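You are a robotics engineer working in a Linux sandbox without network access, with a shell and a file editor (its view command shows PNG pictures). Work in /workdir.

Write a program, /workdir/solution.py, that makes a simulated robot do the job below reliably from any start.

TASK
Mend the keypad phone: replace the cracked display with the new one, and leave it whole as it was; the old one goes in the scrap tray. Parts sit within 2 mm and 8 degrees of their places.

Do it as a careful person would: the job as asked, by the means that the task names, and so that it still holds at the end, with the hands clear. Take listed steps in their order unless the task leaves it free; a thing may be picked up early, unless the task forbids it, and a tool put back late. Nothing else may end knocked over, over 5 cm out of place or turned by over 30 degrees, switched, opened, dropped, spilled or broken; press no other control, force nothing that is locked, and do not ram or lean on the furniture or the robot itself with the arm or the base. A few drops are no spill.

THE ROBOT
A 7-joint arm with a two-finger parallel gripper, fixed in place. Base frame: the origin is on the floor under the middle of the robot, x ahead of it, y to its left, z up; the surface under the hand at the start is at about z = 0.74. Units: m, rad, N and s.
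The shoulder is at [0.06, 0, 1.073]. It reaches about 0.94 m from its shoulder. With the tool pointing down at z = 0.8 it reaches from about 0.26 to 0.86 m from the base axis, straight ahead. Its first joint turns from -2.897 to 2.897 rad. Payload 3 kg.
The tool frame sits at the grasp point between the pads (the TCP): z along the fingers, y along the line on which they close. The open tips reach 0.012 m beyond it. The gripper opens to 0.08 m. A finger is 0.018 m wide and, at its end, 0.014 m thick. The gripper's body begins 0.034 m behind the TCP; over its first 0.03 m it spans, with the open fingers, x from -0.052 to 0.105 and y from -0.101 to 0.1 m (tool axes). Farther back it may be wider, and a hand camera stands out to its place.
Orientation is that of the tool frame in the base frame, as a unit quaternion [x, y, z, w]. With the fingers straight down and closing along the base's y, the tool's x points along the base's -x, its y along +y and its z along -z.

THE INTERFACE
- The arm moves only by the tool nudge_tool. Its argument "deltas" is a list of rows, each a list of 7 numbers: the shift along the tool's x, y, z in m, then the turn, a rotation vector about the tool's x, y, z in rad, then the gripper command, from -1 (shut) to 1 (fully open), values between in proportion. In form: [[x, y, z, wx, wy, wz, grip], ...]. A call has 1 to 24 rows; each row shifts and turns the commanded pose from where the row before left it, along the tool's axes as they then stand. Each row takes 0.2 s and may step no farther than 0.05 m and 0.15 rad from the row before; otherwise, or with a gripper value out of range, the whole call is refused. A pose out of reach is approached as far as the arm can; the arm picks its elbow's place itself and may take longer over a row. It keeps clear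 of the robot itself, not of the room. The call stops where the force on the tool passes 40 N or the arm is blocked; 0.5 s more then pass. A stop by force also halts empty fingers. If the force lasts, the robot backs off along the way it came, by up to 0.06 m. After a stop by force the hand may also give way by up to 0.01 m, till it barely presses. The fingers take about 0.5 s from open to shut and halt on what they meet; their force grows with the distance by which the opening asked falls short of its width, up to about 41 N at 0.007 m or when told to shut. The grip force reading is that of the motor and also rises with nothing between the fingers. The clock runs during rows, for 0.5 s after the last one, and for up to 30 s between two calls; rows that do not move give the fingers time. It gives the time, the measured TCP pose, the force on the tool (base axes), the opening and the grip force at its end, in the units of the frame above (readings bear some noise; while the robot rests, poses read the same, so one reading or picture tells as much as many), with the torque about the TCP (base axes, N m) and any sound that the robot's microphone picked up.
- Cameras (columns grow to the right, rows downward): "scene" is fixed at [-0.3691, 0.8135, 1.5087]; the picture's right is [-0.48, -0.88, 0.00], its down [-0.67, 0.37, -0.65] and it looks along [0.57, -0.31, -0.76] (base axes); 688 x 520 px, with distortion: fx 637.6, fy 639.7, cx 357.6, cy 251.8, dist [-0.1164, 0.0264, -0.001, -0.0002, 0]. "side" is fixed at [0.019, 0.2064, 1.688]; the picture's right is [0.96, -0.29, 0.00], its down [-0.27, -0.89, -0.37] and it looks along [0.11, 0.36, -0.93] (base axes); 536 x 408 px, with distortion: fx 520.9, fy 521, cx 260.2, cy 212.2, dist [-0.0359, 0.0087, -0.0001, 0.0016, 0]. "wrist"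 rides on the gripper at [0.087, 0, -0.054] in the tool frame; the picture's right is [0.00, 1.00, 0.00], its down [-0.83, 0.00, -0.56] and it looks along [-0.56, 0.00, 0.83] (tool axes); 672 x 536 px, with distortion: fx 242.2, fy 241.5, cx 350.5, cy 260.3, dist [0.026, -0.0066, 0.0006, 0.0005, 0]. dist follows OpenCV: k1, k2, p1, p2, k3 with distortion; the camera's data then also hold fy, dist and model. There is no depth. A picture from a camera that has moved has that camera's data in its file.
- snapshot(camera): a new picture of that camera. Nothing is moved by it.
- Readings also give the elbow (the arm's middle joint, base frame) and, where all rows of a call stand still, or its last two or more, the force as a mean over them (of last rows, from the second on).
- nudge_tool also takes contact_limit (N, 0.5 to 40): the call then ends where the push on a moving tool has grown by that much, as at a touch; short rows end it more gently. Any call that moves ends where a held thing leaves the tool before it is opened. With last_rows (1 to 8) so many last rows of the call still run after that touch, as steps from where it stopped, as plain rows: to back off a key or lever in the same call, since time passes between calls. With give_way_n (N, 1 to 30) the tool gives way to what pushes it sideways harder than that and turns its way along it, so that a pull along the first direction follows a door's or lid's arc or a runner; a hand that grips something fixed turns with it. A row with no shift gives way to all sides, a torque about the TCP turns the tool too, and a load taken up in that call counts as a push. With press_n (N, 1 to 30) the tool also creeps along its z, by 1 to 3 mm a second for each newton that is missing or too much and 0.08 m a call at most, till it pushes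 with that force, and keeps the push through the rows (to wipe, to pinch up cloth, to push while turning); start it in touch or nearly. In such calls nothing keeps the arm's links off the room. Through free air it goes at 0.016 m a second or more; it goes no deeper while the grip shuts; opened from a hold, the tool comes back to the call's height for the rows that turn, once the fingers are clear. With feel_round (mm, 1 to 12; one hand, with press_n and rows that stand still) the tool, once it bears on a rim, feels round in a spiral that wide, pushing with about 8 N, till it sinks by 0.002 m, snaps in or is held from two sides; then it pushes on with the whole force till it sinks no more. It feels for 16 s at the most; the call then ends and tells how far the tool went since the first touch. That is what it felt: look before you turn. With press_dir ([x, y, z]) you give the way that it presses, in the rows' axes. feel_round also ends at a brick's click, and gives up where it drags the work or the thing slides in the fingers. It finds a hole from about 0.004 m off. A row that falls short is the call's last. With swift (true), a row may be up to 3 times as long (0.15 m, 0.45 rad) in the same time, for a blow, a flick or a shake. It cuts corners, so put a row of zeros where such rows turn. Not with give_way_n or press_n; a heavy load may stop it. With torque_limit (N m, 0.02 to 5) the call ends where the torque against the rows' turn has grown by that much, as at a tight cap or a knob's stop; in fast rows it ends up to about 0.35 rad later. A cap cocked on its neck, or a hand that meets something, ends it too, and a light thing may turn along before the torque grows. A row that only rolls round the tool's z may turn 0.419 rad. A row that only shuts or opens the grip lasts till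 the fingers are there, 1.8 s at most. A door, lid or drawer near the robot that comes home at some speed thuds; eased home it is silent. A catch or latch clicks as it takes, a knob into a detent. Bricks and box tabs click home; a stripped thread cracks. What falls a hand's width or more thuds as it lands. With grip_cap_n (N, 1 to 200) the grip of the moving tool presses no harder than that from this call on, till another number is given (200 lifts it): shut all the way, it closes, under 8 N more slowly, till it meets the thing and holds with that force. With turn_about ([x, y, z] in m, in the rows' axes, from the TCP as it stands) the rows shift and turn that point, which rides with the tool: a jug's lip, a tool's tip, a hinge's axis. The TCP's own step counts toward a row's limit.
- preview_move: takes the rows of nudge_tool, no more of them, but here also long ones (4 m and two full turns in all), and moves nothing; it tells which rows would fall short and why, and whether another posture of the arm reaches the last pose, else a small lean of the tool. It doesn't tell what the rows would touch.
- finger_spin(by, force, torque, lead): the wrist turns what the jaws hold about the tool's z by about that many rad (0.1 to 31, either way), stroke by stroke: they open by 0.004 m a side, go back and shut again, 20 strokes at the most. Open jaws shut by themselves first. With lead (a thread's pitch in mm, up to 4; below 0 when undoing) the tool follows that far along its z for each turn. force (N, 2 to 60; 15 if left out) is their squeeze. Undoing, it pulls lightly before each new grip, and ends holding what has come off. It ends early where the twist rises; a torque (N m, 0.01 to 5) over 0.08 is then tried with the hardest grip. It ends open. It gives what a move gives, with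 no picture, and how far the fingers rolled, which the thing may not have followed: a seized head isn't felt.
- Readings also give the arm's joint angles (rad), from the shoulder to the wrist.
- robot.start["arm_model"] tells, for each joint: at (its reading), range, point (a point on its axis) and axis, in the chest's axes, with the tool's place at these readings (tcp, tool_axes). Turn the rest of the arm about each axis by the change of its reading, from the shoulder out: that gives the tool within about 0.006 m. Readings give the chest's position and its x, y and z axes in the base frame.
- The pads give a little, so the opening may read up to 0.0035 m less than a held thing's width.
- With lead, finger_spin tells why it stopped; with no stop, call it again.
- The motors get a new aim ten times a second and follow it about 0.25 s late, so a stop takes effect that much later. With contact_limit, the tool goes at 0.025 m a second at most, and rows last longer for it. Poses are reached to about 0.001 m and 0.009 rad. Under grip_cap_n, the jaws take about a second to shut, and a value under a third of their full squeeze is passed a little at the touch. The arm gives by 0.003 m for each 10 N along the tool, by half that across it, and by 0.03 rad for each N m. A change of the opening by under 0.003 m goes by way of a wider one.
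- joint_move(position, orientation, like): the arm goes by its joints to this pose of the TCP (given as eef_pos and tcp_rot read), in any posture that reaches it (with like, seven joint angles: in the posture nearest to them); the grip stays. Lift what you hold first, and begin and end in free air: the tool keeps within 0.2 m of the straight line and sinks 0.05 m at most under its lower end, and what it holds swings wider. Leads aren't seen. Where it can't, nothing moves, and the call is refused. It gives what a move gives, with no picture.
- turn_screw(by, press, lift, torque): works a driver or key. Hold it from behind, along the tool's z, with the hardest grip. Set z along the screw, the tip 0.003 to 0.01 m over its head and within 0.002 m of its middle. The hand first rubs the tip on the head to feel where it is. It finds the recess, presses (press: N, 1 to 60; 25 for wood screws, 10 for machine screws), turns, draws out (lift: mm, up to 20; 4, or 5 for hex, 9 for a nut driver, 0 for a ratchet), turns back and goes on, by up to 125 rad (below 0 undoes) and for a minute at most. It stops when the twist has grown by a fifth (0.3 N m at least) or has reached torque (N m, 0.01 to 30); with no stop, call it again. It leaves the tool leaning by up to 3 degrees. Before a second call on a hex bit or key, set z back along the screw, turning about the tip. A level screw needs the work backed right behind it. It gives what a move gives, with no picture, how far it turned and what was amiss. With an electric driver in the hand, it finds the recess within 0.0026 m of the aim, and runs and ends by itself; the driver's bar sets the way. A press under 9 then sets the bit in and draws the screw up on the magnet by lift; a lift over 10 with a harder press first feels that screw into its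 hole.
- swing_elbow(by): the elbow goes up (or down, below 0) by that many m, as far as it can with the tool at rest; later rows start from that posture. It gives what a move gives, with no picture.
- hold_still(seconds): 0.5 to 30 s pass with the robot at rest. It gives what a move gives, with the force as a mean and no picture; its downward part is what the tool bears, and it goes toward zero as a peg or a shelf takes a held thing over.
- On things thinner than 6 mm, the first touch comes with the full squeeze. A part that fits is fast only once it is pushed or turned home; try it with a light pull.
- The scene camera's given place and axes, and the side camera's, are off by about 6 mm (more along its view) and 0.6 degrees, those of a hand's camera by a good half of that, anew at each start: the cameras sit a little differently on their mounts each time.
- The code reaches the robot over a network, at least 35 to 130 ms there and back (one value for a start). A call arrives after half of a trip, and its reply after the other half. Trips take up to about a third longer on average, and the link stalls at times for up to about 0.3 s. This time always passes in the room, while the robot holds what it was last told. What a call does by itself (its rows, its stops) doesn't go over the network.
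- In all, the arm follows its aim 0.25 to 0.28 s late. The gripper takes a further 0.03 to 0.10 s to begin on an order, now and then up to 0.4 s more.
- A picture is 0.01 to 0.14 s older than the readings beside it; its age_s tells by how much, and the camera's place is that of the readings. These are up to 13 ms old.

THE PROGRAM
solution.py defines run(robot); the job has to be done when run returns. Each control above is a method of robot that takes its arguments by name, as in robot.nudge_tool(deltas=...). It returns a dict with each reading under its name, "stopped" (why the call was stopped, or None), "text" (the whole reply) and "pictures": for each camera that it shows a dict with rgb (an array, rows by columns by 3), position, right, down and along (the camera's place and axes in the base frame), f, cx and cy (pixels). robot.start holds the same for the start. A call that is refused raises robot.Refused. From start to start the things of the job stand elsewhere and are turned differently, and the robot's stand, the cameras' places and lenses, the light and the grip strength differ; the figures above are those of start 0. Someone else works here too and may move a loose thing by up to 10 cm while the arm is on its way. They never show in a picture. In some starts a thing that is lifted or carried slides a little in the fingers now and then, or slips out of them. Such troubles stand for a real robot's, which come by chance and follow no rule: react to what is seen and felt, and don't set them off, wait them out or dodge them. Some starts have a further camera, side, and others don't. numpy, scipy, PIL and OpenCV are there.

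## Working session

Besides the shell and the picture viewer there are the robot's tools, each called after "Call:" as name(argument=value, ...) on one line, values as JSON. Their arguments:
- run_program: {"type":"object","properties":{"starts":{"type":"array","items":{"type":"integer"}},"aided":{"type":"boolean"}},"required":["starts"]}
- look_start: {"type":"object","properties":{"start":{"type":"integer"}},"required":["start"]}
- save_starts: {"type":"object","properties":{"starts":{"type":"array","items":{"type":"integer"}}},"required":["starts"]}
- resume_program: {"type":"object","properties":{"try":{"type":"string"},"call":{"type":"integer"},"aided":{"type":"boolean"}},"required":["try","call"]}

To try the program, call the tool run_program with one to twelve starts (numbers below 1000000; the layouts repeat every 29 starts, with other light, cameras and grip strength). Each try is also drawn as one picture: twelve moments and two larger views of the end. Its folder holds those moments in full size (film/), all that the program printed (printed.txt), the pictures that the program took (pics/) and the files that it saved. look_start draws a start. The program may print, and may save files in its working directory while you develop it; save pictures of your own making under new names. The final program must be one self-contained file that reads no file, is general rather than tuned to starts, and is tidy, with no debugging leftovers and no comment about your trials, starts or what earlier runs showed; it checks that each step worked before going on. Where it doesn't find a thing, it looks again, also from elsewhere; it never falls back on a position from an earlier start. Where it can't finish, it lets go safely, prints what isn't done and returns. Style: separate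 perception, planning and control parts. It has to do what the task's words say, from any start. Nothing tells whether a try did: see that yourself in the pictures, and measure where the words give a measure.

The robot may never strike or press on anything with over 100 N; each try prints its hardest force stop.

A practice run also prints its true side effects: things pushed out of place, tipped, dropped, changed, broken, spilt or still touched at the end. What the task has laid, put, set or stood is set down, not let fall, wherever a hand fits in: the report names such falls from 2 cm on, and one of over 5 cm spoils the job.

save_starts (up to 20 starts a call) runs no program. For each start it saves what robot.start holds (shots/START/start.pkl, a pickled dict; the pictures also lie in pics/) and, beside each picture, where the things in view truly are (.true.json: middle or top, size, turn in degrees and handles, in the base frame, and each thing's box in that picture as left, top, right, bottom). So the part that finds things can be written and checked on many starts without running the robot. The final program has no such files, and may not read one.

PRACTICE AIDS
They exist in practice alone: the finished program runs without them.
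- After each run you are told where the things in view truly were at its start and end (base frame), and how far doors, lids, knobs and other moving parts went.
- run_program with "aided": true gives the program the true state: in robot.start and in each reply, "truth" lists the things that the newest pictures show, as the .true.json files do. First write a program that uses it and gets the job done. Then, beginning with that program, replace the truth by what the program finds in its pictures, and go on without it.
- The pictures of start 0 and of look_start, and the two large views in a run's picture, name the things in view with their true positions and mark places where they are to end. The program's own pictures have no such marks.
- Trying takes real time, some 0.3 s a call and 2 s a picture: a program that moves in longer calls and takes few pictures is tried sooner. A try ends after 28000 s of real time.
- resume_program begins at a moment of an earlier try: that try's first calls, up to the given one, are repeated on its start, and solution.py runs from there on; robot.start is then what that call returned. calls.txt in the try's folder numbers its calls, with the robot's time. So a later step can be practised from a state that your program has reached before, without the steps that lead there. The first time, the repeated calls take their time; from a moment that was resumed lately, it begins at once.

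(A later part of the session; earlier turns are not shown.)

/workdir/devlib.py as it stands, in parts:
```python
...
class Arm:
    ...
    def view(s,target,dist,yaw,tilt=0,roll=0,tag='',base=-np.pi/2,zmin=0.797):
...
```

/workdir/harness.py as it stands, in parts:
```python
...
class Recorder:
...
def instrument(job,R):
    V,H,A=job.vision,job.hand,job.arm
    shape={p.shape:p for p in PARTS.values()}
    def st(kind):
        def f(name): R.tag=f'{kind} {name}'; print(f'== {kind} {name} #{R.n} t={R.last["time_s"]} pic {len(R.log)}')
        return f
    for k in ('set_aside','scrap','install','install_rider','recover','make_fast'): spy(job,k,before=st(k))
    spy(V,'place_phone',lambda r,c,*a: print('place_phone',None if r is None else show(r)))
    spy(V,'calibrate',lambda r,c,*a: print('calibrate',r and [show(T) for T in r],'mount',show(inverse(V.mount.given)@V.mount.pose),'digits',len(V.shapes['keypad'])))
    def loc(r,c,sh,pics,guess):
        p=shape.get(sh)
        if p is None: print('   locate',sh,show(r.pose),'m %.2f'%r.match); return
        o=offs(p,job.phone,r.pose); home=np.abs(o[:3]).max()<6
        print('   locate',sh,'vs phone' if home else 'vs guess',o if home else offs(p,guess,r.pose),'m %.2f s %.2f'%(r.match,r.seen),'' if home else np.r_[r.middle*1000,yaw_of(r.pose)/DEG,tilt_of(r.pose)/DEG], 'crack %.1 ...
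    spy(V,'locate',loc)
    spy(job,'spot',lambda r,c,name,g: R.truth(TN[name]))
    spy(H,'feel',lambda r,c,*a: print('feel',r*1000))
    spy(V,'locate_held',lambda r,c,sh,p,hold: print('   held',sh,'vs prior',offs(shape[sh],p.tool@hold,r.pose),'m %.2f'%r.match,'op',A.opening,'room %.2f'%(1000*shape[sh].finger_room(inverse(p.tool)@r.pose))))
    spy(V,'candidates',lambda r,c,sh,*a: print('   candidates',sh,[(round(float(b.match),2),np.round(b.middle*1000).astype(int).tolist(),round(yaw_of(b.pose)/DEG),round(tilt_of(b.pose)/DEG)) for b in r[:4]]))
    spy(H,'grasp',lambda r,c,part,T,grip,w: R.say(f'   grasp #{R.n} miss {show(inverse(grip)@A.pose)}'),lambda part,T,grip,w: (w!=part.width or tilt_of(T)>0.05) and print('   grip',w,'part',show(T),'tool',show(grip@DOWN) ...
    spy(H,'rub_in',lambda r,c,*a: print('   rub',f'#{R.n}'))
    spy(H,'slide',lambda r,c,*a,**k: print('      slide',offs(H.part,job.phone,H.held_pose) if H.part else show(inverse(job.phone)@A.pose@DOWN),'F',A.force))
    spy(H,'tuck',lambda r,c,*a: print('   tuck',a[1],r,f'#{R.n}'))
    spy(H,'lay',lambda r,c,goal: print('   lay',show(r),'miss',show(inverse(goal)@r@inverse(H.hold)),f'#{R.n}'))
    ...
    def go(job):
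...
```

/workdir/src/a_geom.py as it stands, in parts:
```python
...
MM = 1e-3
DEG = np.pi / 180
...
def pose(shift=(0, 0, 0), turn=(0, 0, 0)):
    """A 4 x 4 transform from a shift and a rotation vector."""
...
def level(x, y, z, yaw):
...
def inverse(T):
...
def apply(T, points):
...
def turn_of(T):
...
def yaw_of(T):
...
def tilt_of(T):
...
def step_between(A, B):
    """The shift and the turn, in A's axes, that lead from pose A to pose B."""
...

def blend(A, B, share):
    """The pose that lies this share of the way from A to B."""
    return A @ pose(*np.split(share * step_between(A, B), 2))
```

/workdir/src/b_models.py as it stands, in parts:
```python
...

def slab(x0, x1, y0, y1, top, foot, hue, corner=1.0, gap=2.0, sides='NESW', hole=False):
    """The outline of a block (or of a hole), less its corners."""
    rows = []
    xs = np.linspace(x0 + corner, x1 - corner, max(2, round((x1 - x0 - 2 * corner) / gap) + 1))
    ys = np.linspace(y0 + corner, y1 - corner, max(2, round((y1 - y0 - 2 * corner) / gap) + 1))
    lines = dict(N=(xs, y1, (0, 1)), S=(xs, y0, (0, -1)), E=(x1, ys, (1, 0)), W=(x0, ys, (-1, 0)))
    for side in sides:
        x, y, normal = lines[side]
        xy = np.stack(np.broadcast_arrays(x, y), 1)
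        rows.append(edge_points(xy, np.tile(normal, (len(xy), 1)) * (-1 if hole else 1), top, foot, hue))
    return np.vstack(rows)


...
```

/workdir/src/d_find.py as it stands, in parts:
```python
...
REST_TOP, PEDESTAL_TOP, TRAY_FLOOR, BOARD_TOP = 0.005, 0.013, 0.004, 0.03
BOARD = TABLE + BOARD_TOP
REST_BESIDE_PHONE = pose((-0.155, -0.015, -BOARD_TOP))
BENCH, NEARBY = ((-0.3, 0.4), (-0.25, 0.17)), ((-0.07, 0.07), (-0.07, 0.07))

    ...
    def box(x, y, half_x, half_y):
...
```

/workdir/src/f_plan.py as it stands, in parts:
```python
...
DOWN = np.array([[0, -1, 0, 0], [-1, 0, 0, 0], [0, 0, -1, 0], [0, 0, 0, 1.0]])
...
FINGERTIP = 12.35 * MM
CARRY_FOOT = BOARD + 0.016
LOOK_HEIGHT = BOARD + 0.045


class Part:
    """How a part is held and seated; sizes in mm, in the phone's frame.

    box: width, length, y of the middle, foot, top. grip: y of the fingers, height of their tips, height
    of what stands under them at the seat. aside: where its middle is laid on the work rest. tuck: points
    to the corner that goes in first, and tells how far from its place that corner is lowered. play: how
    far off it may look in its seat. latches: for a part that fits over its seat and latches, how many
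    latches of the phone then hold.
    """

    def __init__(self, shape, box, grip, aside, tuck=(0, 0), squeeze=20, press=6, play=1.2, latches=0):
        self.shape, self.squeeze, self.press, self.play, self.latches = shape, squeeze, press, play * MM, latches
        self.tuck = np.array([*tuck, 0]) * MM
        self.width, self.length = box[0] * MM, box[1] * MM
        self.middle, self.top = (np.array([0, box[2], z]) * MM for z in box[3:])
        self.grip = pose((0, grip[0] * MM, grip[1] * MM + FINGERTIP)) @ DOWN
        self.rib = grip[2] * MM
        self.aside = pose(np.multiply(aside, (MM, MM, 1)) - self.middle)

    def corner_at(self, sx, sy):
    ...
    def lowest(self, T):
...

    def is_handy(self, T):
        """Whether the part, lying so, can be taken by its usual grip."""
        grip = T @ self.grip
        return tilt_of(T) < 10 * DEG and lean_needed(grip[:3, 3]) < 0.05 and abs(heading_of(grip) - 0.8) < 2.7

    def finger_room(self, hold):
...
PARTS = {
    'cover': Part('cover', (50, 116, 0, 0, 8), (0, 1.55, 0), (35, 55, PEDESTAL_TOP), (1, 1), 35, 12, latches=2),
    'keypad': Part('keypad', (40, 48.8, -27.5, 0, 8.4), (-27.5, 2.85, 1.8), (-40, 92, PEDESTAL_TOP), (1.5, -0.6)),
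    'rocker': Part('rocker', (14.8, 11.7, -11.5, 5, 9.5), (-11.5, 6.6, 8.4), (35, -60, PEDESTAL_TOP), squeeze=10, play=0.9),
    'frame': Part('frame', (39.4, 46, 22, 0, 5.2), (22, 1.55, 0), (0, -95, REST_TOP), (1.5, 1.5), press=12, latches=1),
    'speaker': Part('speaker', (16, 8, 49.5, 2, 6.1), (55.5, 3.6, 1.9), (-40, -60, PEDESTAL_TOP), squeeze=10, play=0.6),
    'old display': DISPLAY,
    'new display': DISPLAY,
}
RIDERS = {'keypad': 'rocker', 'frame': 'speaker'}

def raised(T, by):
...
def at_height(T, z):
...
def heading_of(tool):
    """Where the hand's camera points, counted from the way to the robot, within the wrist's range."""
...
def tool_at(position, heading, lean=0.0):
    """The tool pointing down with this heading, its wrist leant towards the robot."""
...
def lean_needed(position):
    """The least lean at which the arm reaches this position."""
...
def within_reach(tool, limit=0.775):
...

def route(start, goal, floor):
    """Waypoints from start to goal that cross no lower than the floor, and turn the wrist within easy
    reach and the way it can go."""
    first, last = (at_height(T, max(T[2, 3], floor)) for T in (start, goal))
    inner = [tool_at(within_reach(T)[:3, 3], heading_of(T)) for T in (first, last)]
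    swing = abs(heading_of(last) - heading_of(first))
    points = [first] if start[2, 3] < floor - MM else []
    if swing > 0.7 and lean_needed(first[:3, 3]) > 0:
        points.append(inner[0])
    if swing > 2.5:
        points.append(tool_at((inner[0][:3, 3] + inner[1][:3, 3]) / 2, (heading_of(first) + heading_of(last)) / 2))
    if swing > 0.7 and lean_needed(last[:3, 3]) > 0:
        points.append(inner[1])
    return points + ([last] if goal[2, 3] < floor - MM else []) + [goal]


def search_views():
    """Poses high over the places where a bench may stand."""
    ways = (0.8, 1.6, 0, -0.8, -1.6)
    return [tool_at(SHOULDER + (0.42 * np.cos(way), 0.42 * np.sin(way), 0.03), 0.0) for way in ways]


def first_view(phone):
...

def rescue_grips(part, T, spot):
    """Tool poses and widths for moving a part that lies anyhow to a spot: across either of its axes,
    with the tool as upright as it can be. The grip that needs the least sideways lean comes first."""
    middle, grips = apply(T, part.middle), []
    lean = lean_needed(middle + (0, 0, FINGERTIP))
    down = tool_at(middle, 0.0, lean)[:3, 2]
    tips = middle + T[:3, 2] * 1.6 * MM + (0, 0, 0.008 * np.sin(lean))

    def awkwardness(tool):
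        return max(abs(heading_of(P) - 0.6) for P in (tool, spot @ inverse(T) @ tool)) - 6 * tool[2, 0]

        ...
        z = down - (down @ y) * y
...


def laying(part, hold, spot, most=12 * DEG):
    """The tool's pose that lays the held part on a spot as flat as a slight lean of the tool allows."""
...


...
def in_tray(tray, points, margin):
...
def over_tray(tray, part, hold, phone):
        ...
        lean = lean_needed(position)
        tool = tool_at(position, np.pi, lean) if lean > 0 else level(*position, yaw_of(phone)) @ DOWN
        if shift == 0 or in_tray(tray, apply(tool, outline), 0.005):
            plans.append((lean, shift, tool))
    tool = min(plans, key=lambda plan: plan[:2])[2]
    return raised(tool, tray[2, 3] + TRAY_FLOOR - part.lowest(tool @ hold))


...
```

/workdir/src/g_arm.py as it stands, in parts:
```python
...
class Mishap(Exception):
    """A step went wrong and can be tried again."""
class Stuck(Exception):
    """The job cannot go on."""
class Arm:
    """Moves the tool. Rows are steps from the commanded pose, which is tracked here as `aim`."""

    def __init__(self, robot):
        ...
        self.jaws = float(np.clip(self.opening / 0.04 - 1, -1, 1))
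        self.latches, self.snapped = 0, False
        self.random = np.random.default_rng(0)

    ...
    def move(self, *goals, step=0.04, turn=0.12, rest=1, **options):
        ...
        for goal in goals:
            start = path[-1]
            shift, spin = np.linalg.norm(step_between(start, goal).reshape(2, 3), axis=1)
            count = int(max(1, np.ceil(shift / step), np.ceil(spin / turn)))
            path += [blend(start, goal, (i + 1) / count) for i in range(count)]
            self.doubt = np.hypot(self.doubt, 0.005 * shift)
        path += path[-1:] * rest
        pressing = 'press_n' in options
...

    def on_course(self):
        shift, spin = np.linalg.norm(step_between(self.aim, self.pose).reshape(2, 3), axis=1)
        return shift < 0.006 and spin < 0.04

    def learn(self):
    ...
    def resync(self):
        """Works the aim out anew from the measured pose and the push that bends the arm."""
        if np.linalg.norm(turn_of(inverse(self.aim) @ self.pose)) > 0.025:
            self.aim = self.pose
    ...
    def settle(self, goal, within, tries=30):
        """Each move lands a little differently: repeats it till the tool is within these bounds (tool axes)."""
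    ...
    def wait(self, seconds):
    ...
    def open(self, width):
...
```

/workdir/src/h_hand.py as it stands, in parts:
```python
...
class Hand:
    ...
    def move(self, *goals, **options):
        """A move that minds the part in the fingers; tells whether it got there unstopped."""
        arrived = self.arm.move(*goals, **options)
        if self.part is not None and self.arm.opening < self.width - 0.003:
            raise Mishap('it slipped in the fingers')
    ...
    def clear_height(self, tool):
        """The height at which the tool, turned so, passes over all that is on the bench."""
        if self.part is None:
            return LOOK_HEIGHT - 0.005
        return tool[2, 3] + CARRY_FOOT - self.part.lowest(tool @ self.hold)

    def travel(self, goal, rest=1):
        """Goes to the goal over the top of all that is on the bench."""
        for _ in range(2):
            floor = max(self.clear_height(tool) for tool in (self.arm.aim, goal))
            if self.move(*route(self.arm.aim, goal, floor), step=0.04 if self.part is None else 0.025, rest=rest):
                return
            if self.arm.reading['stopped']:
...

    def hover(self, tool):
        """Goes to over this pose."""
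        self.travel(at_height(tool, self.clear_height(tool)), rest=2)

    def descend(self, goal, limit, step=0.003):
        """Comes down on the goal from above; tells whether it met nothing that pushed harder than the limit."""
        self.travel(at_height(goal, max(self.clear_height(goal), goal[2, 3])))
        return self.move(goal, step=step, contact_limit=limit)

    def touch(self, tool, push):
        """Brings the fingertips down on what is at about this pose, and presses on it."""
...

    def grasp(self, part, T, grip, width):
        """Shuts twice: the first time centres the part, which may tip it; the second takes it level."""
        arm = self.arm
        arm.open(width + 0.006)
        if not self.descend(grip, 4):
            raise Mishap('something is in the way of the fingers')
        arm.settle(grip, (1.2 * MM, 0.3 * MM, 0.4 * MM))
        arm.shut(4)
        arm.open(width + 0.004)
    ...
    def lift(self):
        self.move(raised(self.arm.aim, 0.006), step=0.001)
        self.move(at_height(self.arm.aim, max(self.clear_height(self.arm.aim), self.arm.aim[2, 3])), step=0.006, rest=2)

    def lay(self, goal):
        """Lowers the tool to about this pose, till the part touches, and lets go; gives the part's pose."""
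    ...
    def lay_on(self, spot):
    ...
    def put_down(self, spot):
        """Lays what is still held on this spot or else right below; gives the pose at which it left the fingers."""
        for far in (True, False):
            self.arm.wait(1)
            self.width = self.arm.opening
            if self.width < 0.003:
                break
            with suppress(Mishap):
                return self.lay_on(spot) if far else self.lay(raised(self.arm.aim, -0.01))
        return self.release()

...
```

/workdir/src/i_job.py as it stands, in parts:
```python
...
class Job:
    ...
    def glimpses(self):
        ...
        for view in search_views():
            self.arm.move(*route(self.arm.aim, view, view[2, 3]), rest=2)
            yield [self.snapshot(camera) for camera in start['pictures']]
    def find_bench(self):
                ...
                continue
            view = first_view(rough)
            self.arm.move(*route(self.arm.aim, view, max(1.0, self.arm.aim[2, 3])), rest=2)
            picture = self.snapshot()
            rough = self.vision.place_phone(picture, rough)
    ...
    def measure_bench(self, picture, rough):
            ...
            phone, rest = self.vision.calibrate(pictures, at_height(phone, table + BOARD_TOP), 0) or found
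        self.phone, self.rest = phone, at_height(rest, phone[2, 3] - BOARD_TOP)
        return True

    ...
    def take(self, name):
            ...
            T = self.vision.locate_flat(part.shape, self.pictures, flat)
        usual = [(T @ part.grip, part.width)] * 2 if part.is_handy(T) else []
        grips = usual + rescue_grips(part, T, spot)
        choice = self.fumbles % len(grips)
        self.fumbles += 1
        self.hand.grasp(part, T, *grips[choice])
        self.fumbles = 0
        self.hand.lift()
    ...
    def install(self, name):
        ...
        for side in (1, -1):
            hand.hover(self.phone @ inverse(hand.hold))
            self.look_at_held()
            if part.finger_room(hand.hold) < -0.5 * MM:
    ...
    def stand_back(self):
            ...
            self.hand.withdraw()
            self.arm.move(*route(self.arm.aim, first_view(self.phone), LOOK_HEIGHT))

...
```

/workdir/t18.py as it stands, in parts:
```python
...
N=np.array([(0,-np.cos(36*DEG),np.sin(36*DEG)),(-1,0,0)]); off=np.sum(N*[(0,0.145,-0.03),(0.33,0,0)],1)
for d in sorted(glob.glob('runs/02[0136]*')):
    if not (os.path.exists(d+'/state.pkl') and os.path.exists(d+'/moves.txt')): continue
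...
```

```bash
cd /workdir; python - <<'E'
import re
def sub(f,a,b,n=1):
    s=open(f).read(); assert s.count(a)>=1,(f,a); open(f,'w').write(s.replace(a,b) if n==0 else s.replace(a,b,n))
P='src/f_plan.py'
sub(P,'''CARRY_FOOT = BOARD + 0.016
LOOK_HEIGHT = BOARD + 0.045
''','''LOOK_HEIGHT = BOARD + 0.045
HULL = np.array([(x, side * y, z) for x, y in ((-0.052, 0.04), (-0.035, 0.101), (0.035, 0.101), (0.105, 0.03))
                 for side in (-1, 1) for z in (-0.034, -0.1)])

# The leaflet that leans behind the phone and the wall at the bench's end: a point and a normal, in the phone's frame.
FENCES = np.array([[(0, 0.13, -BOARD_TOP), (0, -0.81, 0.59)], [(0.318, 0, 0), (-1, 0, 0)]])
''')
sub(P,'''    latches of the phone then hold.
    """

    def __init__(self, shape, box, grip, aside, tuck=(0, 0), squeeze=20, press=6, play=1.2, latches=0):
''','''    latches of the phone then hold. bar: for a part with a window, y, width and fingertip height at which
    a bar of it can be pinched.
    """

    def __init__(self, shape, box, grip, aside, tuck=(0, 0), squeeze=20, press=6, play=1.2, latches=0, bar=None):
''')
sub(P,'''        self.rib = grip[2] * MM
''','''        self.rib = grip[2] * MM
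        self.spans = np.array([(box[2], box[0], box[3] + 1.6), bar or (box[2], box[1], box[3] + 1.6)]) * MM
''')
sub(P,'''    'cover': Part('cover', (50, 116, 0, 0, 8), (0, 1.55, 0), (35, 55, PEDESTAL_TOP), (1, 1), 35, 12, latches=2),
''','''    'cover': Part('cover', (50, 116, 0, 0, 8), (0, 1.55, 0), (35, 55, PEDESTAL_TOP), (1, 1), 35, 12,
                  latches=2, bar=(-0.15, 9.5, 3)),
''')
sub(P,'''    'rocker': Part('rocker', (14.8, 11.7, -11.5, 5, 9.5), (-11.5, 6.6, 8.4), (35, -60, PEDESTAL_TOP), squeeze=10, play=0.9),
    'frame': Part('frame', (39.4, 46, 22, 0, 5.2), (22, 1.55, 0), (0, -95, REST_TOP), (1.5, 1.5), press=12, latches=1),
    'speaker': Part('speaker', (16, 8, 49.5, 2, 6.1), (55.5, 3.6, 1.9), (-40, -60, PEDESTAL_TOP), squeeze=10, play=0.6),
''','''    'rocker': Part('rocker', (14.8, 11.7, -11.5, 5, 9.5), (-11.5, 6.6, 8.4), (35, -60, PEDESTAL_TOP),
                   squeeze=10, play=0.9),
    'frame': Part('frame', (39.4, 46, 22, 0, 5.2), (22, 1.55, 0), (0, -95, REST_TOP), (1.5, 1.5), press=12,
                  latches=1, bar=(0.15, 2.7, 2.2)),
    'speaker': Part('speaker', (16, 8, 49.5, 2, 6.1), (55.5, 3.6, 1.9), (-40, -60, PEDESTAL_TOP),
                    squeeze=10, play=0.6),
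''')
s=open(P).read()
a=s.index('def route('); b=s.index('def search_views')
s=s[:a]+'''def fenced(phone, tool):
    """The tool's pose, shifted as far as it takes to keep the gripper's body inside the fences."""
    hull = apply(inverse(phone) @ tool, HULL)
    shift = sum(normal * max(0, ((point - hull) @ normal).max()) for point, normal in FENCES)
    return pose(phone[:3, :3] @ shift) @ tool


def has_room(phone, tool):
    return np.allclose(fenced(phone, tool), tool)


def carry_height(phone, part, T):
    """How high the foot of a part at this pose is carried: just over the phone, and lower beside it."""
    x = part.corners(inverse(phone) @ T)[:, 0]
    beside = max(0, x.min() - 0.05, -x.max() - 0.05)
    return phone[2, 3] + max(0.015 - 0.7 * beside, -0.003)


def route(start, goal, floor):
    """Waypoints from start to goal that keep over the floor (a height for each pose), and turn the wrist
    within easy reach and the way it can go."""
    first, last = (at_height(T, max(T[2, 3], floor(T))) for T in (start, goal))
    inner = [tool_at(within_reach(T)[:3, 3], heading_of(T)) for T in (first, last)]
    swing = abs(heading_of(last) - heading_of(first))
    corners = [first]
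    if swing > 0.7 and lean_needed(first[:3, 3]) > 0:
        corners.append(inner[0])
    if swing > 2.5:
        corners.append(tool_at((inner[0][:3, 3] + inner[1][:3, 3]) / 2, (heading_of(first) + heading_of(last)) / 2))
    if swing > 0.7 and lean_needed(last[:3, 3]) > 0:
        corners.append(inner[1])
    points = [first] if start[2, 3] < first[2, 3] - MM else []
    for A, B in zip(corners, corners[1:] + [last]):
        points += [at_height(T, max(T[2, 3], floor(T))) for T in line(A, B, 0.022, 0.11)]
    return points + ([goal] if goal[2, 3] < last[2, 3] else [])


'''+s[b:]
a=s.index('def rescue_grips('); b=s.index('def laying(')
s=s[:a]+'''def rescue_grips(part, T, spot, phone):
    """Tool poses and widths for moving a part that lies anyhow to a spot: along either of its axes,
    with the tool as upright as it can be. The grip that needs the least sideways lean comes first."""
    middle, grips = apply(T, part.middle), []
    lean = lean_needed(middle + (0, 0, FINGERTIP))
    down = tool_at(middle, 0.0, lean)[:3, 2]

    def awkwardness(tool):
        return max(abs(heading_of(P) - 0.6) for P in (tool, spot @ inverse(T) @ tool)) - 6 * tool[2, 0]

    for y, (place, width, height) in zip(T[:3, :2].T, part.spans):
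        z = down - (down @ y) * y
        z /= np.linalg.norm(z)
        tool = pose(apply(T, (0, place, height)) + (0, 0, 0.008 * np.sin(lean)) - z * FINGERTIP)
        tool[:3, :3] = np.c_[np.cross(y, z), y, z]
        tools = [P for P in (tool, tool @ level(0, 0, 0, np.pi)) if has_room(phone, P)]
        if tools:
            grips.append((abs(down @ y), min(tools, key=awkwardness), width))
    return [grip[1:] for grip in sorted(grips, key=lambda grip: grip[0])]


'''+s[b:]
open(P,'w').write(s)
sub(P,'''    def is_handy(self, T):
        """Whether the part, lying so, can be taken by its usual grip."""
        grip = T @ self.grip
        return tilt_of(T) < 10 * DEG and lean_needed(grip[:3, 3]) < 0.05 and abs(heading_of(grip) - 0.8) < 2.7
''','''    def is_handy(self, T, phone):
        """Whether the part, lying so, can be taken by its usual grip."""
        grip = T @ self.grip
        reachable = lean_needed(grip[:3, 3]) < 0.05 and abs(heading_of(grip) - 0.8) < 2.7
        return tilt_of(T) < 10 * DEG and reachable and has_room(phone, grip)
''')
sub(P,'''        tool = tool_at(position, np.pi, lean) if lean > 0 else level(*position, yaw_of(phone)) @ DOWN
        if shift == 0 or in_tray(tray, apply(tool, outline), 0.005):
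            plans.append((lean, shift, tool))
    tool = min(plans, key=lambda plan: plan[:2])[2]
''','''        upright = [level(*position, yaw_of(phone) + turn) @ DOWN for turn in (0, -np.pi / 2)]
        for turned, tool in enumerate([tool_at(position, np.pi, lean)] if lean > 0 else upright):
            if shift == 0 or in_tray(tray, apply(tool, outline), 0.005):
                plans.append(((not has_room(phone, tool), lean, turned, shift), tool))
    tool = min(plans, key=lambda plan: plan[0])[1]
''')
open('src/a_geom.py','a').write('''

def line(A, B, step, turn):
    """Poses after A, up to B, that are no more than this step and this turn apart."""
    shift, spin = gap(A, B)
    count = int(max(1, np.ceil(shift / step), np.ceil(spin / turn)))
    return [blend(A, B, (i + 1) / count) for i in range(count)]
''')
sub('src/a_geom.py','''def blend(''','''def gap(A, B):
    """The distance and the angle between two poses."""
    return np.linalg.norm(step_between(A, B).reshape(2, 3), axis=1)


def blend(''')
sub('src/b_models.py','corner=1.0, gap=2.0','corner=1.0, pitch=2.0'); sub('src/b_models.py','/ gap)','/ pitch)',0); sub('src/b_models.py','gap=','pitch=',0)
sub('src/d_find.py',"BENCH, NEARBY = ((-0.3, 0.4), (-0.25, 0.17))","BENCH, NEARBY = ((-0.3, 0.33), (-0.22, 0.14))")
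G='src/g_arm.py'
sub(G,'''    """Moves the tool. Rows are steps from the commanded pose, which is tracked here as `aim`."""
''','''    """Moves the tool. Rows are steps from the commanded pose, which is tracked here as `aim`. Once the
    phone's pose is known, every move stays inside the fences."""
''')
sub(G,'''        self.latches, self.snapped = 0, False
''','''        self.phone, self.latches, self.snapped = None, 0, False
''')
sub(G,'''            start = path[-1]
            shift, spin = np.linalg.norm(step_between(start, goal).reshape(2, 3), axis=1)
            count = int(max(1, np.ceil(shift / step), np.ceil(spin / turn)))
            path += [blend(start, goal, (i + 1) / count) for i in range(count)]
            self.doubt = np.hypot(self.doubt, 0.005 * shift)
''','''            path += [T if self.phone is None else fenced(self.phone, T) for T in line(path[-1], goal, step, turn)]
        self.doubt = np.hypot(self.doubt, 0.005 * gap(path[0], path[-1])[0])
''')
sub(G,'''        shift, spin = np.linalg.norm(step_between(self.aim, self.pose).reshape(2, 3), axis=1)
        return shift < 0.006 and spin < 0.04
''','''        return np.all(gap(self.aim, self.pose) < (0.006, 0.04))
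''')
sub(G,'''        if np.linalg.norm(turn_of(inverse(self.aim) @ self.pose)) > 0.025:''','''        if gap(self.aim, self.pose)[1] > 0.025:''')
H='src/h_hand.py'
sub(H,"self.arm.opening < self.width - 0.003:","self.arm.opening < max(self.width - 0.003, self.width / 2):")
sub(H,'''        """The height at which the tool, turned so, passes over all that is on the bench."""
        if self.part is None:
            return LOOK_HEIGHT - 0.005
        return tool[2, 3] + CARRY_FOOT - self.part.lowest(tool @ self.hold)
''','''        """The height at which the tool, at this place and turned so, passes over what is on the bench."""
        if self.part is None:
            return LOOK_HEIGHT - 0.005
        T = tool @ self.hold
        return tool[2, 3] + carry_height(self.arm.phone, self.part, T) - self.part.lowest(T)
''')
sub(H,'''            floor = max(self.clear_height(tool) for tool in (self.arm.aim, goal))
            if self.move(*route(self.arm.aim, goal, floor), step=0.04 if self.part is None else 0.025, rest=rest):
''','''            if self.move(*route(self.arm.aim, goal, self.clear_height), step=0.025, rest=rest):
''')
sub(H,'''    def hover(self, tool):
        """Goes to over this pose."""
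        self.travel(at_height(tool, self.clear_height(tool)), rest=2)

    def descend(self, goal, limit, step=0.003):
        """Comes down on the goal from above; tells whether it met nothing that pushed harder than the limit."""
        self.travel(at_height(goal, max(self.clear_height(goal), goal[2, 3])))
        return self.move(goal, step=step, contact_limit=limit)
''','''    def hover(self, tool):
        """Goes to over this pose."""
        self.travel(at_height(tool, max(self.clear_height(tool), tool[2, 3])), rest=2)

    def descend(self, goal, limit, step=0.003):
        """Comes down on the goal from above; tells whether it met nothing that pushed harder than the limit."""
        if np.any(gap(self.arm.aim, at_height(goal, self.arm.aim[2, 3])) > (0.004, 0.08)):
            self.hover(goal)
        return self.move(goal, step=step, contact_limit=limit)
''')
sub(H,'''    def grasp(self, part, T, grip, width):
        """Shuts twice: the first time centres the part, which may tip it; the second takes it level."""
        arm = self.arm
        arm.open(width + 0.006)
        if not self.descend(grip, 4):
            raise Mishap('something is in the way of the fingers')
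        arm.settle(grip, (1.2 * MM, 0.3 * MM, 0.4 * MM))
''','''    def grasp(self, part, T, grip, width, spare):
        """Shuts twice: the first time centres the part, which may tip it; the second takes it level. The
        fingers may be stopped by this much short of the grip."""
        arm = self.arm
        arm.open(width + 0.006)
        if self.descend(grip, 4):
            arm.settle(grip, (1.2 * MM, 0.3 * MM, 0.4 * MM))
        elif arm.pose[2, 3] < grip[2, 3] + spare:
            arm.move(raised(arm.pose, 0.3 * MM))
        else:
            raise Mishap('something is in the way of the fingers')
''')
sub(H,'''        self.move(at_height(self.arm.aim, max(self.clear_height(self.arm.aim), self.arm.aim[2, 3])), step=0.006, rest=2)
''','''        self.move(raised(self.arm.aim, 0.004), step=0.002, rest=2)
''')
sub(H,"if self.width < 0.003:","if self.width < MM:")
J='src/i_job.py'
sub(J,"route(self.arm.aim, view, view[2, 3])","route(self.arm.aim, view, lambda _: 1.0)")
sub(J,'''            view = first_view(rough)
            self.arm.move(*route(self.arm.aim, view, max(1.0, self.arm.aim[2, 3])), rest=2)
''','''            height = max(1.0, self.arm.aim[2, 3])
            self.arm.move(*route(self.arm.aim, first_view(rough), lambda _: height), rest=2)
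''')
sub(J,'''        self.phone, self.rest = phone, at_height(rest, phone[2, 3] - BOARD_TOP)
''','''        self.phone = self.arm.phone = phone
        self.rest = at_height(rest, phone[2, 3] - BOARD_TOP)
''')
sub(J,'''        usual = [(T @ part.grip, part.width)] * 2 if part.is_handy(T) else []
        grips = usual + rescue_grips(part, T, spot)
        choice = self.fumbles % len(grips)
        self.fumbles += 1
        self.hand.grasp(part, T, *grips[choice])
''','''        usual = [(T @ part.grip, part.width)] * 2 if part.is_handy(T, self.phone) else []
        grips = usual + rescue_grips(part, T, spot, self.phone)
        if not grips:
            raise Stuck(f'there is no room for the hand where the {name} lies')
        choice = self.fumbles % len(grips)
        self.fumbles += 1
        self.hand.grasp(part, T, *grips[choice], spare=0 if choice < len(usual) else 0.4 * (part.top - part.middle)[2])
''')
sub(J,'''            hand.hover(self.phone @ inverse(hand.hold))
''','''            hand.descend(raised(self.phone @ inverse(hand.hold), 0.01), 3)
''')
sub(J,'''            self.arm.move(*route(self.arm.aim, first_view(self.phone), LOOK_HEIGHT))''','''            self.arm.move(*route(self.arm.aim, first_view(self.phone), self.hand.clear_height))''')
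s=open('harness.py').read()
s=s.replace("lambda r,c,part,T,grip,w: R.say","lambda r,c,part,T,grip,w,**k: R.say").replace("lambda part,T,grip,w: (w!=","lambda part,T,grip,w,**k: (w!=")
open('harness.py','w').write(s)
E
grep -n "gap" src/*.py | cut -c1-140
```

```text
src/a_geom.py:62:def gap(A, B):
src/a_geom.py:74:    shift, spin = gap(A, B)
src/g_arm.py:53:        self.doubt = np.hypot(self.doubt, 0.005 * gap(path[0], path[-1])[0])
src/g_arm.py:69:        return np.all(gap(self.aim, self.pose) < (0.006, 0.04))
src/g_arm.py:81:        if gap(self.aim, self.pose)[1] > 0.025:
src/h_hand.py:47:        if np.any(gap(self.arm.aim, at_height(goal, self.arm.aim[2, 3])) > (0.004, 0.08)):
```

```bash
cd /workdir; cat > sub.py <<'E'
def sub(f,a,b,n=1):
    s=open(f).read(); assert s.count(a)>=1,(f,a); open(f,'w').write(s.replace(a,b) if n==0 else s.replace(a,b,n))
P,G,H,J,D,C,B='src/f_plan.py','src/g_arm.py','src/h_hand.py','src/i_job.py','src/d_find.py','src/c_fit.py','src/b_models.py'
E
python - <<'E'
from sub import *
sub(P,"def route(start, goal, floor):","def route(start, goal, floor, step=0.032):")
sub(P,"line(A, B, 0.022, 0.11)","line(A, B, step, 0.11)")
sub(H,"self.move(*route(self.arm.aim, goal, self.clear_height), step=0.025, rest=rest)","self.move(*route(self.arm.aim, goal, self.clear_height, 0.022 if self.part else 0.032), rest=rest)")
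sub(J,"lambda _: 1.0","lambda _: view[2, 3]")
sub(H,'''        """Lays what is still held on this spot or else right below; gives the pose at which it left the fingers."""
        for far in (True, False):
            self.arm.wait(1)
            self.width = self.arm.opening
            if self.width < MM:
                break
            with suppress(Mishap):
                return self.lay_on(spot) if far else self.lay(raised(self.arm.aim, -0.01))
''','''        """Lays what is still held on this spot or, if it is hardly held, right below; gives the pose at which
        it left the fingers."""
        for first in (True, False):
            self.arm.wait(1)
            far = first and self.arm.opening > 0.75 * self.width
            if self.arm.opening < MM:
                break
            self.width = self.arm.opening
            with suppress(Mishap):
                return self.lay_on(spot) if far else self.lay(raised(self.arm.aim, -0.01))
''')
E
./stub.sh; python -c "import harness"; python unused.py
```

```text
['run']
long lines []
```

Call:
run_program(starts=[21,16,18,20], aided=true)

```text
start 21: the program ran to its end; ended at 567 s after 345 calls; force stops 0; side effects: none; picture: runs/027_start21/film.png
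truly, at the start (base frame, m): new display middle [0.522, 0.586, 0.755], turned -1.0 degrees; keypad middle [0.27, 0.522, 0.774], turned 0.0 degrees; menu rocker middle [0.27, 0.538, 0.777], turned 0.0 degrees; display frame middle [0.27, 0.574, 0.773], turned 0.0 degrees; front cover middle [0.27, 0.55, 0.774], turned 0.0 degrees; cracked display middle [0.27, 0.571, 0.772], turned 0.0 degrees; scrap top [0.38, 0.597, 0.744], turned -100.0 degrees
truly, at the end (base frame, m): new display middle [0.27, 0.571, 0.772], turned 0.0 degrees; keypad middle [0.271, 0.522, 0.774], turned 0.0 degrees; menu rocker middle [0.271, 0.538, 0.777], turned 0.0 degrees; display frame middle [0.27, 0.574, 0.773], turned 0.0 degrees; front cover middle [0.27, 0.55, 0.774], turned 0.0 degrees; cracked display middle [0.381, 0.598, 0.746], turned 0.0 degrees; scrap top [0.38, 0.597, 0.744], turned -100.0 degrees; work rest middle [0.115, 0.535, 0.75], turned 0.0 degrees; scrap tray middle [0.38, 0.597, 0.751], turned -100.0 degrees; keypad phone leaflet middle [0.28, 0.78, 0.873], turned 0.0 degrees; thumb nut middle [-0.043, 0.479, 0.752], turned 180.0 degrees; thumb nut middle [-0.043, 0.532, 0.752], turned 180.0 degrees; thumb nut middle [-0.043, 0.584, 0.752], turned 180.0 degrees; thumb nut middle [-0.043, 0.637, 0.752], turned 180.0 degrees; nylon washer middle [-0.088, 0.497, 0.755], turned 0.0 degrees; nylon washer middle [-0.088, 0.431, 0.755], turned 0.0 degrees
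MENDED
calls 345 pics 66 sim 567.3 real 517

start 16: the program ran to its end; ended at 480 s after 281 calls; force stops 0; side effects: none; picture: runs/027_start16/film.png
truly, at the start (base frame, m): new display middle [0.39, 0.58, 0.755], turned -27.0 degrees; keypad middle [0.27, 0.622, 0.774], turned 0.0 degrees; menu rocker middle [0.27, 0.638, 0.777], turned 0.0 degrees; display frame middle [0.27, 0.674, 0.773], turned 0.0 degrees; front cover middle [0.27, 0.65, 0.774], turned 0.0 degrees; cracked display middle [0.27, 0.671, 0.772], turned 0.0 degrees; scrap top [0.425, 0.705, 0.744], turned 0.0 degrees; nylon washer middle [-0.088, 0.531, 0.755], turned 0.0 degrees; corner block middle [-0.151, 0.53, 0.753], turned 0.0 degrees; thumb nut middle [-0.043, 0.579, 0.752], turned 180.0 degrees; nylon washer middle [-0.088, 0.597, 0.755], turned 0.0 degrees; corner block middle [-0.148, 0.596, 0.753], turned 90.0 degrees; thumb nut middle [-0.043, 0.632, 0.752], turned 180.0 degrees; fittings board middle [-0.1, 0.63, 0.746], turned 0.0 degrees; nylon washer middle [-0.088, 0.663, 0.755], turned 0.0 degrees; corner block middle [-0.148, 0.665, 0.753], turned 180.0 degrees
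truly, at the end (base frame, m): new display middle [0.27, 0.671, 0.772], turned 0.0 degrees; keypad middle [0.27, 0.622, 0.774], turned 0.0 degrees; menu rocker middle [0.27, 0.637, 0.777], turned 0.0 degrees; display frame middle [0.27, 0.674, 0.773], turned 0.0 degrees; front cover middle [0.27, 0.65, 0.774], turned 0.0 degrees; cracked display middle [0.422, 0.698, 0.746], turned 0.0 degrees; scrap top [0.425, 0.705, 0.744], turned 0.0 degrees; work rest middle [0.115, 0.635, 0.75], turned 0.0 degrees; display rest middle [0.39, 0.58, 0.746], turned -30.0 degrees; scrap tray middle [0.425, 0.705, 0.751], turned 0.0 degrees; keypad phone leaflet middle [0.26, 0.882, 0.873], turned 1.0 degrees; thumb nut middle [-0.043, 0.579, 0.752], turned 180.0 degrees; thumb nut middle [-0.043, 0.632, 0.752], turned 180.0 degrees; thumb nut middle [-0.043, 0.684, 0.752], turned 180.0 degrees; thumb nut middle [-0.043, 0.737, 0.752], turned 180.0 degrees; nylon washer middle [-0.088, 0.597, 0.755], turned 0.0 degrees
MENDED
calls 281 pics 64 sim 479.8 real 450

start 18: the program ran to its end; ended at 494 s after 302 calls; force stops 0; side effects: none; picture: runs/027_start18/film.png
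truly, at the start (base frame, m): new display middle [0.453, 0.474, 0.755], turned 7.0 degrees; keypad middle [0.37, 0.522, 0.774], turned 0.0 degrees; menu rocker middle [0.37, 0.538, 0.777], turned 0.0 degrees; display frame middle [0.37, 0.575, 0.773], turned 0.0 degrees; front cover middle [0.37, 0.55, 0.774], turned 0.0 degrees; cracked display middle [0.37, 0.571, 0.772], turned 0.0 degrees; scrap top [0.525, 0.605, 0.744], turned 0.0 degrees; display rest middle [0.453, 0.474, 0.746], turned 4.0 degrees; work rest middle [0.215, 0.535, 0.75], turned 0.0 degrees; scrap tray middle [0.525, 0.605, 0.751], turned 0.0 degrees
truly, at the end (base frame, m): new display middle [0.37, 0.571, 0.772], turned 0.0 degrees; keypad middle [0.37, 0.522, 0.774], turned 0.0 degrees; menu rocker middle [0.37, 0.538, 0.777], turned 0.0 degrees; display frame middle [0.37, 0.575, 0.773], turned 0.0 degrees; front cover middle [0.37, 0.55, 0.774], turned 0.0 degrees; cracked display middle [0.525, 0.606, 0.746], turned 0.0 degrees; scrap top [0.525, 0.605, 0.744], turned 0.0 degrees; work rest middle [0.215, 0.535, 0.75], turned 0.0 degrees; display rest middle [0.453, 0.474, 0.746], turned 4.0 degrees; scrap tray middle [0.525, 0.605, 0.751], turned 0.0 degrees; thumb nut middle [0.057, 0.479, 0.752], turned 180.0 degrees; keypad phone leaflet middle [0.375, 0.784, 0.873], turned 2.0 degrees; thumb nut middle [0.057, 0.532, 0.752], turned 180.0 degrees; thumb nut middle [0.057, 0.584, 0.752], turned 180.0 degrees; thumb nut middle [0.057, 0.637, 0.752], turned 180.0 degrees; nylon washer middle [0.012, 0.497, 0.755], turned 0.0 degrees
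MENDED
calls 302 pics 64 sim 494.1 real 462

start 20: the program ran to its end; ended at 515 s after 298 calls; force stops 0; side effects: none; picture: runs/027_start20/film.png
truly, at the start (base frame, m): new display middle [0.61, 0.418, 0.755], turned 6.0 degrees; keypad middle [0.47, 0.522, 0.774], turned 0.0 degrees; menu rocker middle [0.47, 0.538, 0.777], turned 0.0 degrees; display frame middle [0.47, 0.574, 0.773], turned 0.0 degrees; front cover middle [0.47, 0.55, 0.774], turned 0.0 degrees; cracked display middle [0.47, 0.571, 0.772], turned 0.0 degrees; scrap top [0.625, 0.605, 0.744], turned 0.0 degrees
truly, at the end (base frame, m): new display middle [0.47, 0.57, 0.772], turned 0.0 degrees; keypad middle [0.471, 0.522, 0.774], turned 0.0 degrees; menu rocker middle [0.471, 0.537, 0.777], turned 0.0 degrees; display frame middle [0.47, 0.574, 0.773], turned 0.0 degrees; front cover middle [0.47, 0.55, 0.774], turned 0.0 degrees; cracked display middle [0.617, 0.595, 0.746], turned 137.0 degrees; scrap top [0.625, 0.605, 0.744], turned 0.0 degrees; work rest middle [0.315, 0.535, 0.75], turned 0.0 degrees; display rest middle [0.61, 0.418, 0.746], turned 3.0 degrees; scrap tray middle [0.625, 0.605, 0.751], turned 0.0 degrees; thumb nut middle [0.157, 0.479, 0.752], turned 180.0 degrees; thumb nut middle [0.157, 0.532, 0.752], turned 180.0 degrees; keypad phone leaflet middle [0.453, 0.798, 0.873], turned 1.0 degrees; thumb nut middle [0.157, 0.584, 0.752], turned 180.0 degrees; thumb nut middle [0.157, 0.637, 0.752], turned 180.0 degrees; nylon washer middle [0.112, 0.497, 0.755], turned 0.0 degrees
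MENDED
calls 298 pics 64 sim 514.7 real 472
```

```bash
cd /workdir; python ev.py 027 | cut -c1-400; grep -h "locate tray" runs/027*/dev.txt | cut -c1-120; grep -h "held" runs/027*/dev.txt | cut -c1-130; python t18.py >/dev/null; sed -i "s#runs/02\[0136\]\*#runs/'+sys.argv[1]+'*#" t18.py; python t18.py 027
```

```text
027_start16 |sc POP |sc |sk |sk |sf POP |sf |sod |sod |ind |ind |if SNAP |if |is |ik |ik |ir |mf |ic SNAP |ic |mc |ir MENDED
027_start18 |sc POP |sc |sk |sk |sf POP |sf |sod |sod |ind |ind |if SNAP |if |is |ik |ik |ir |mf |ic SNAP |ic |mc |ir MENDED
027_start20 |sc POP |sc |sk |sk |sf POP |sf |sod [it slipped in the fingers] |rod |sod |ind |ind |if SNAP |if |is |ik |ik |ir |mf |ic SNAP |ic |mc |ir MENDED
027_start21 |sc POP |sc |sk |sk |sf POP |sf |sod |sod |ind G |ind |ind |if SNAP |if |is |ik |ik |ir |mf |ic SNAP |ic |mc |ir MENDED
   locate tray [425.   705.22 739.58  -0.81  -0.21  -0.21] m 0.83
   locate tray [424.86 705.73 739.67  -0.32   0.11   0.08] m 0.73
   locate tray [424.84 705.06 739.66  -0.78  -0.19  -0.17] m 0.83
   locate tray [525.28 606.16 738.54  -0.87  -0.97  -0.16] m 0.90
   locate tray [525.04 605.65 739.56  -0.17   0.03  -0.04] m 0.74
   locate tray [525.07 606.04 738.83  -1.16  -0.75  -0.16] m 0.90
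   locate tray [626.54 605.73 738.48   0.09   0.29 179.76] m 0.81
   locate tray [625.67 604.88 739.65   0.21   0.07 179.95] m 1.00
   locate tray [626.64 605.89 738.57   0.06   0.31 179.81] m 0.82
   locate tray [380.43 597.22 739.63  -0.63   0.19  80.32] m 1.00
   locate tray [380.52 597.42 739.61  -0.17  -0.09  80.32] m 1.00
   locate tray [380.42 597.19 739.66  -0.62   0.15  80.28] m 1.00
   held cover vs prior [-0.05 -0.26  0.    0.22  0.05  0.05] m 0.90 op 0.0495 room 1.55
   held keypad vs prior [-0.   -0.32  0.01 -0.24 -0.18 -0.04] m 0.94 op 0.0395 room 0.90
   held frame vs prior [ 0.03  0.39  0.05 -0.01 -0.06 -0.22] m 0.90 op 0.039 room 1.43
   held display vs prior [ 0.09  0.27  0.02  0.11 -0.03 -0.14] m 0.94 op 0.035 room 0.56
   held display vs prior [ 0.1   0.08  0.01 -0.01 -0.25 -0.23] m 0.95 op 0.0351 room -0.29
   held display vs prior [-0.03 -0.06  0.01 -0.13 -0.15 -0.05] m 0.94 op 0.0351 room -0.36
   held frame vs prior [ 0.04 -0.    0.06  0.   -0.37 -0.11] m 0.96 op 0.0392 room 1.01
   held frame vs prior [-0.02  0.05  0.04 -0.09 -0.27 -0.08] m 0.91 op 0.0392 room 0.86
   held keypad vs prior [-0.03  0.34  0.02  0.32  0.53 -0.13] m 0.90 op 0.0392 room 1.05
   held keypad vs prior [ 0.01 -0.03  0.01  0.01 -0.01 -0.04] m 0.90 op 0.0392 room 1.04
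   held cover vs prior [-0.02  0.07 -0.02  0.12 -0.07 -0.03] m 0.79 op 0.0498 room 1.77
   held cover vs prior [-0.    0.05 -0.01  0.12  0.22  0.  ] m 0.87 op 0.0498 room 1.73
   held cover vs prior [ 0.09 -0.22 -0.06  0.24  0.01 -0.24] m 0.90 op 0.0498 room 1.93
   held keypad vs prior [ 0.11  0.76  0.05  0.64 -0.25 -0.04] m 0.90 op 0.0392 room 0.68
   held frame vs prior [ 0.09 -0.21  0.05 -0.43  0.06 -0.11] m 0.96 op 0.0389 room 0.78
   held display vs prior [-0.03  0.01  0.01 -0.17  0.06  0.18] m 0.93 op 0.0349 room 0.85
   held display vs prior [-0.07  0.29  0.01  0.28  0.5   0.18] m 0.91 op 0.0351 room 0.49
   held display vs prior [ 0.02 -0.05  0.01 -0.08  0.06  0.05] m 0.92 op 0.0351 room 0.47
   held frame vs prior [ 0.12  0.24  0.09  0.32 -0.37  0.01] m 0.89 op 0.039 room 1.54
   held frame vs prior [ 0.02 -0.08  0.07 -0.02 -0.07 -0.07] m 0.91 op 0.039 room 1.45
   held keypad vs prior [ 0.05 -0.03  0.01 -0.06  0.2   0.  ] m 0.85 op 0.0388 room 1.32
   held keypad vs prior [ 0.02 -0.02  0.02  0.1  -0.06 -0.04] m 0.88 op 0.0388 room 1.32
   held cover vs prior [ 0.13  0.14 -0.05  0.18 -0.13 -0.04] m 0.90 op 0.0498 room 1.48
   held cover vs prior [ 0.01  0.01 -0.1  -0.01 -0.03 -0.02] m 0.92 op 0.0498 room 1.56
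   held cover vs prior [-0.15 -0.29 -0.08  0.31 -0.21 -0.15] m 0.93 op 0.0495 room 1.74
   held keypad vs prior [-0.06  0.57  0.02  0.39  0.31 -0.03] m 0.81 op 0.0394 room 0.92
   held frame vs prior [-0.11  0.03  0.06 -0.1  -0.5  -0.08] m 0.89 op 0.0389 room 1.35
   held display vs prior [-0.11  0.13  0.06 -0.11 -0.07 -0.2 ] m 0.88 op 0.0353 room 0.20
      #139 12 {'contact_limit': 2} [615.4 594.  768. ] F [0.7, -0.1, -0.2] op 0.0114 0.1 stopped in row 10: the held thing left th
   held display vs prior [-0.15  0.47  0.05  0.17  0.98 -0.3 ] m 0.89 op 0.0352 room 0.62
   held display vs prior [-0.05 -0.1   0.06 -0.05  0.2   0.2 ] m 0.95 op 0.0352 room 0.50
   held frame vs prior [-0.16 -0.76  0.03 -0.09  0.01 -0.  ] m 0.99 op 0.0387 room 1.25
   held frame vs prior [ 0.04  0.04 -0.01 -0.18 -0.1   0.03] m 0.92 op 0.0387 room 1.21
   held keypad vs prior [-0.06  0.16  0.01  0.01 -0.05 -0.1 ] m 0.84 op 0.0392 room 1.07
   held keypad vs prior [-0.02  0.01  0.02  0.12  0.02  0.06] m 0.84 op 0.0392 room 1.05
   held cover vs prior [-0.14  0.13 -0.14  0.14 -0.13 -0.08] m 0.93 op 0.0495 room 1.76
   held cover vs prior [-0.02  0.02 -0.14  0.03 -0.03  0.03] m 0.93 op 0.0495 room 1.88
   held cover vs prior [ 0.05 -0.36 -0.1   0.35 -0.12 -0.04] m 0.92 op 0.0494 room 1.20
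   held keypad vs prior [ 0.02  0.    0.01  0.16  0.18 -0.14] m 0.86 op 0.0389 room 1.41
   held frame vs prior [ 0.02 -0.23  0.04  0.08  0.37  0.03] m 0.97 op 0.0386 room 1.62
   held display vs prior [ 0.07  0.11  0.03  0.34 -0.06 -0.25] m 0.89 op 0.0353 room 0.50
   held display vs prior [ 0.01  0.15  0.02 -0.05 -0.14 -0.18] m 1.00 op 0.035 room 0.73
   held display vs prior [ 0.09  0.04  0.03  0.17 -0.08 -0.31] m 0.88 op 0.035 room 0.67
   held frame vs prior [-0.05  0.08  0.12  0.18  0.85 -0.09] m 0.97 op 0.0387 room 1.07
   held frame vs prior [ 0.01 -0.03  0.05  0.01 -0.07 -0.07] m 0.91 op 0.0387 room 1.04
   held keypad vs prior [-0.02 -0.38 -0.01 -0.    0.51  0.04] m 0.84 op 0.0391 room 0.93
   held keypad vs prior [ 0.04 -0.04  0.   -0.02 -0.09 -0.16] m 0.86 op 0.0391 room 0.95
   held cover vs prior [ 0.03  0.41  0.07  0.4  -0.44 -0.23] m 0.93 op 0.0496 room 0.88
   held cover vs prior [ 0.    0.04  0.    0.03  0.04 -0.01] m 0.89 op 0.0496 room 0.89
027_start16 [(0.046, '211 install keypad'), (0.041, '21 8 d')]
027_start18 [(0.045, '82 set_aside keypad'), (0.039, '21 8 d')]
027_start20 [(0.045, '86 set_aside keypad'), (0.039, '21 8 d')]
027_start21 [(0.04, '158 install new'), (0.012, '151 install new')]
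```

```bash
cd /workdir; sed -i 's/(0, 0.13, -BOARD_TOP)/(0, 0.122, -BOARD_TOP)/' src/f_plan.py; sed -n 132,141p runs/027_start20/moves.txt | cut -c1-220; grep -n "^13[5-9]" runs/027_start20/moves.txt | cut -c1-220
```

```text
168 install new display 3 d [0. 0. 0.]  [609.9 418.5 767.4] [0.744, -0.668, 0.001, -0.001] [-0.07, 0.1, -0.01] 0.0396  
169 install new display 4 d [0. 0. 0.] {'grip_cap_n': 4} [609.9 418.5 767.4] [0.744, -0.668, 0.001, -0.001] [0.01, 0.12, 0.05] 0.0359  
170 install new display 4 d [0. 0. 0.] {'grip_cap_n': 20} [609.9 418.6 767.4] [0.744, -0.668, 0.001, -0.001] [0.06, -0.08, 0.1] 0.0352  
171 install new display 8 d [-0. -0. -6.]  [610.  418.3 773.5] [0.744, -0.668, 0.001, -0.001] [1.3, -0.2, 0.4] 0.0352  
172 install new display 5 d [-0. -0. -4.]  [610.  418.1 776.9] [0.744, -0.668, 0.001, -0.001] [-0.11, -0.07, -0.08] 0.0352  
174 install new display 13 d [-161.2  129.8  -23.4]  [469.9 571.7 799.8] [0.708, -0.706, 0.007, -0.005] [0.11, 0.24, -0.08] 0.0352  
175 install new display 3 d [ 0.2 -0.1  5.3] {'contact_limit': 3} [470.7 570.8 794.1] [0.708, -0.706, 0.007, -0.005] [-0.5, 0.7, -0.4] 0.0352  
177 install new display 3 d [0.6 1.2 3.6] {'contact_limit': 4} [469.7 569.8 790.7] [0.707, -0.707, 0.008, 0.018] [0.7, 0.3, -0.3] 0.0352  
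178 install new display 2 d [ 0.1 -0.1  0.5]  [469.8 570.1 789.6] [0.707, -0.707, 0.008, 0.018] [0.5, -0.4, 0.1] 0.0352  
179 install new display 13 d [-0.6  0.2  7.4] {'contact_limit': 1.5} [469.6 570.1 785.3] [0.707, -0.707, 0.008, 0.018] [-0.2, -0.3, -0.8] 0.0352 stopped in row 10: the force on the tool changed by as much  
106:136 scrap old display 24 d [104.8 -35.6  10.3]  [603.  579.1 784.6] [0.918, 0.395, 0.032, -0.014] [0.4, 0.6, 0.2] 0.0353  
107:137 scrap old display 3 d [19.1  0.   1.3]  [616.  593.  784.4] [0.916, 0.394, 0.067, -0.026] [0.26, -0.02, 0.08] 0.0353  
108:139 scrap old display 12 d [-2.6 -0.6 20.4] {'contact_limit': 2} [615.4 594.  768. ] [0.916, 0.394, 0.067, -0.026] [0.7, -0.1, -0.2] 0.0114 stopped in row 10: the held thing left the tool; the command 
```

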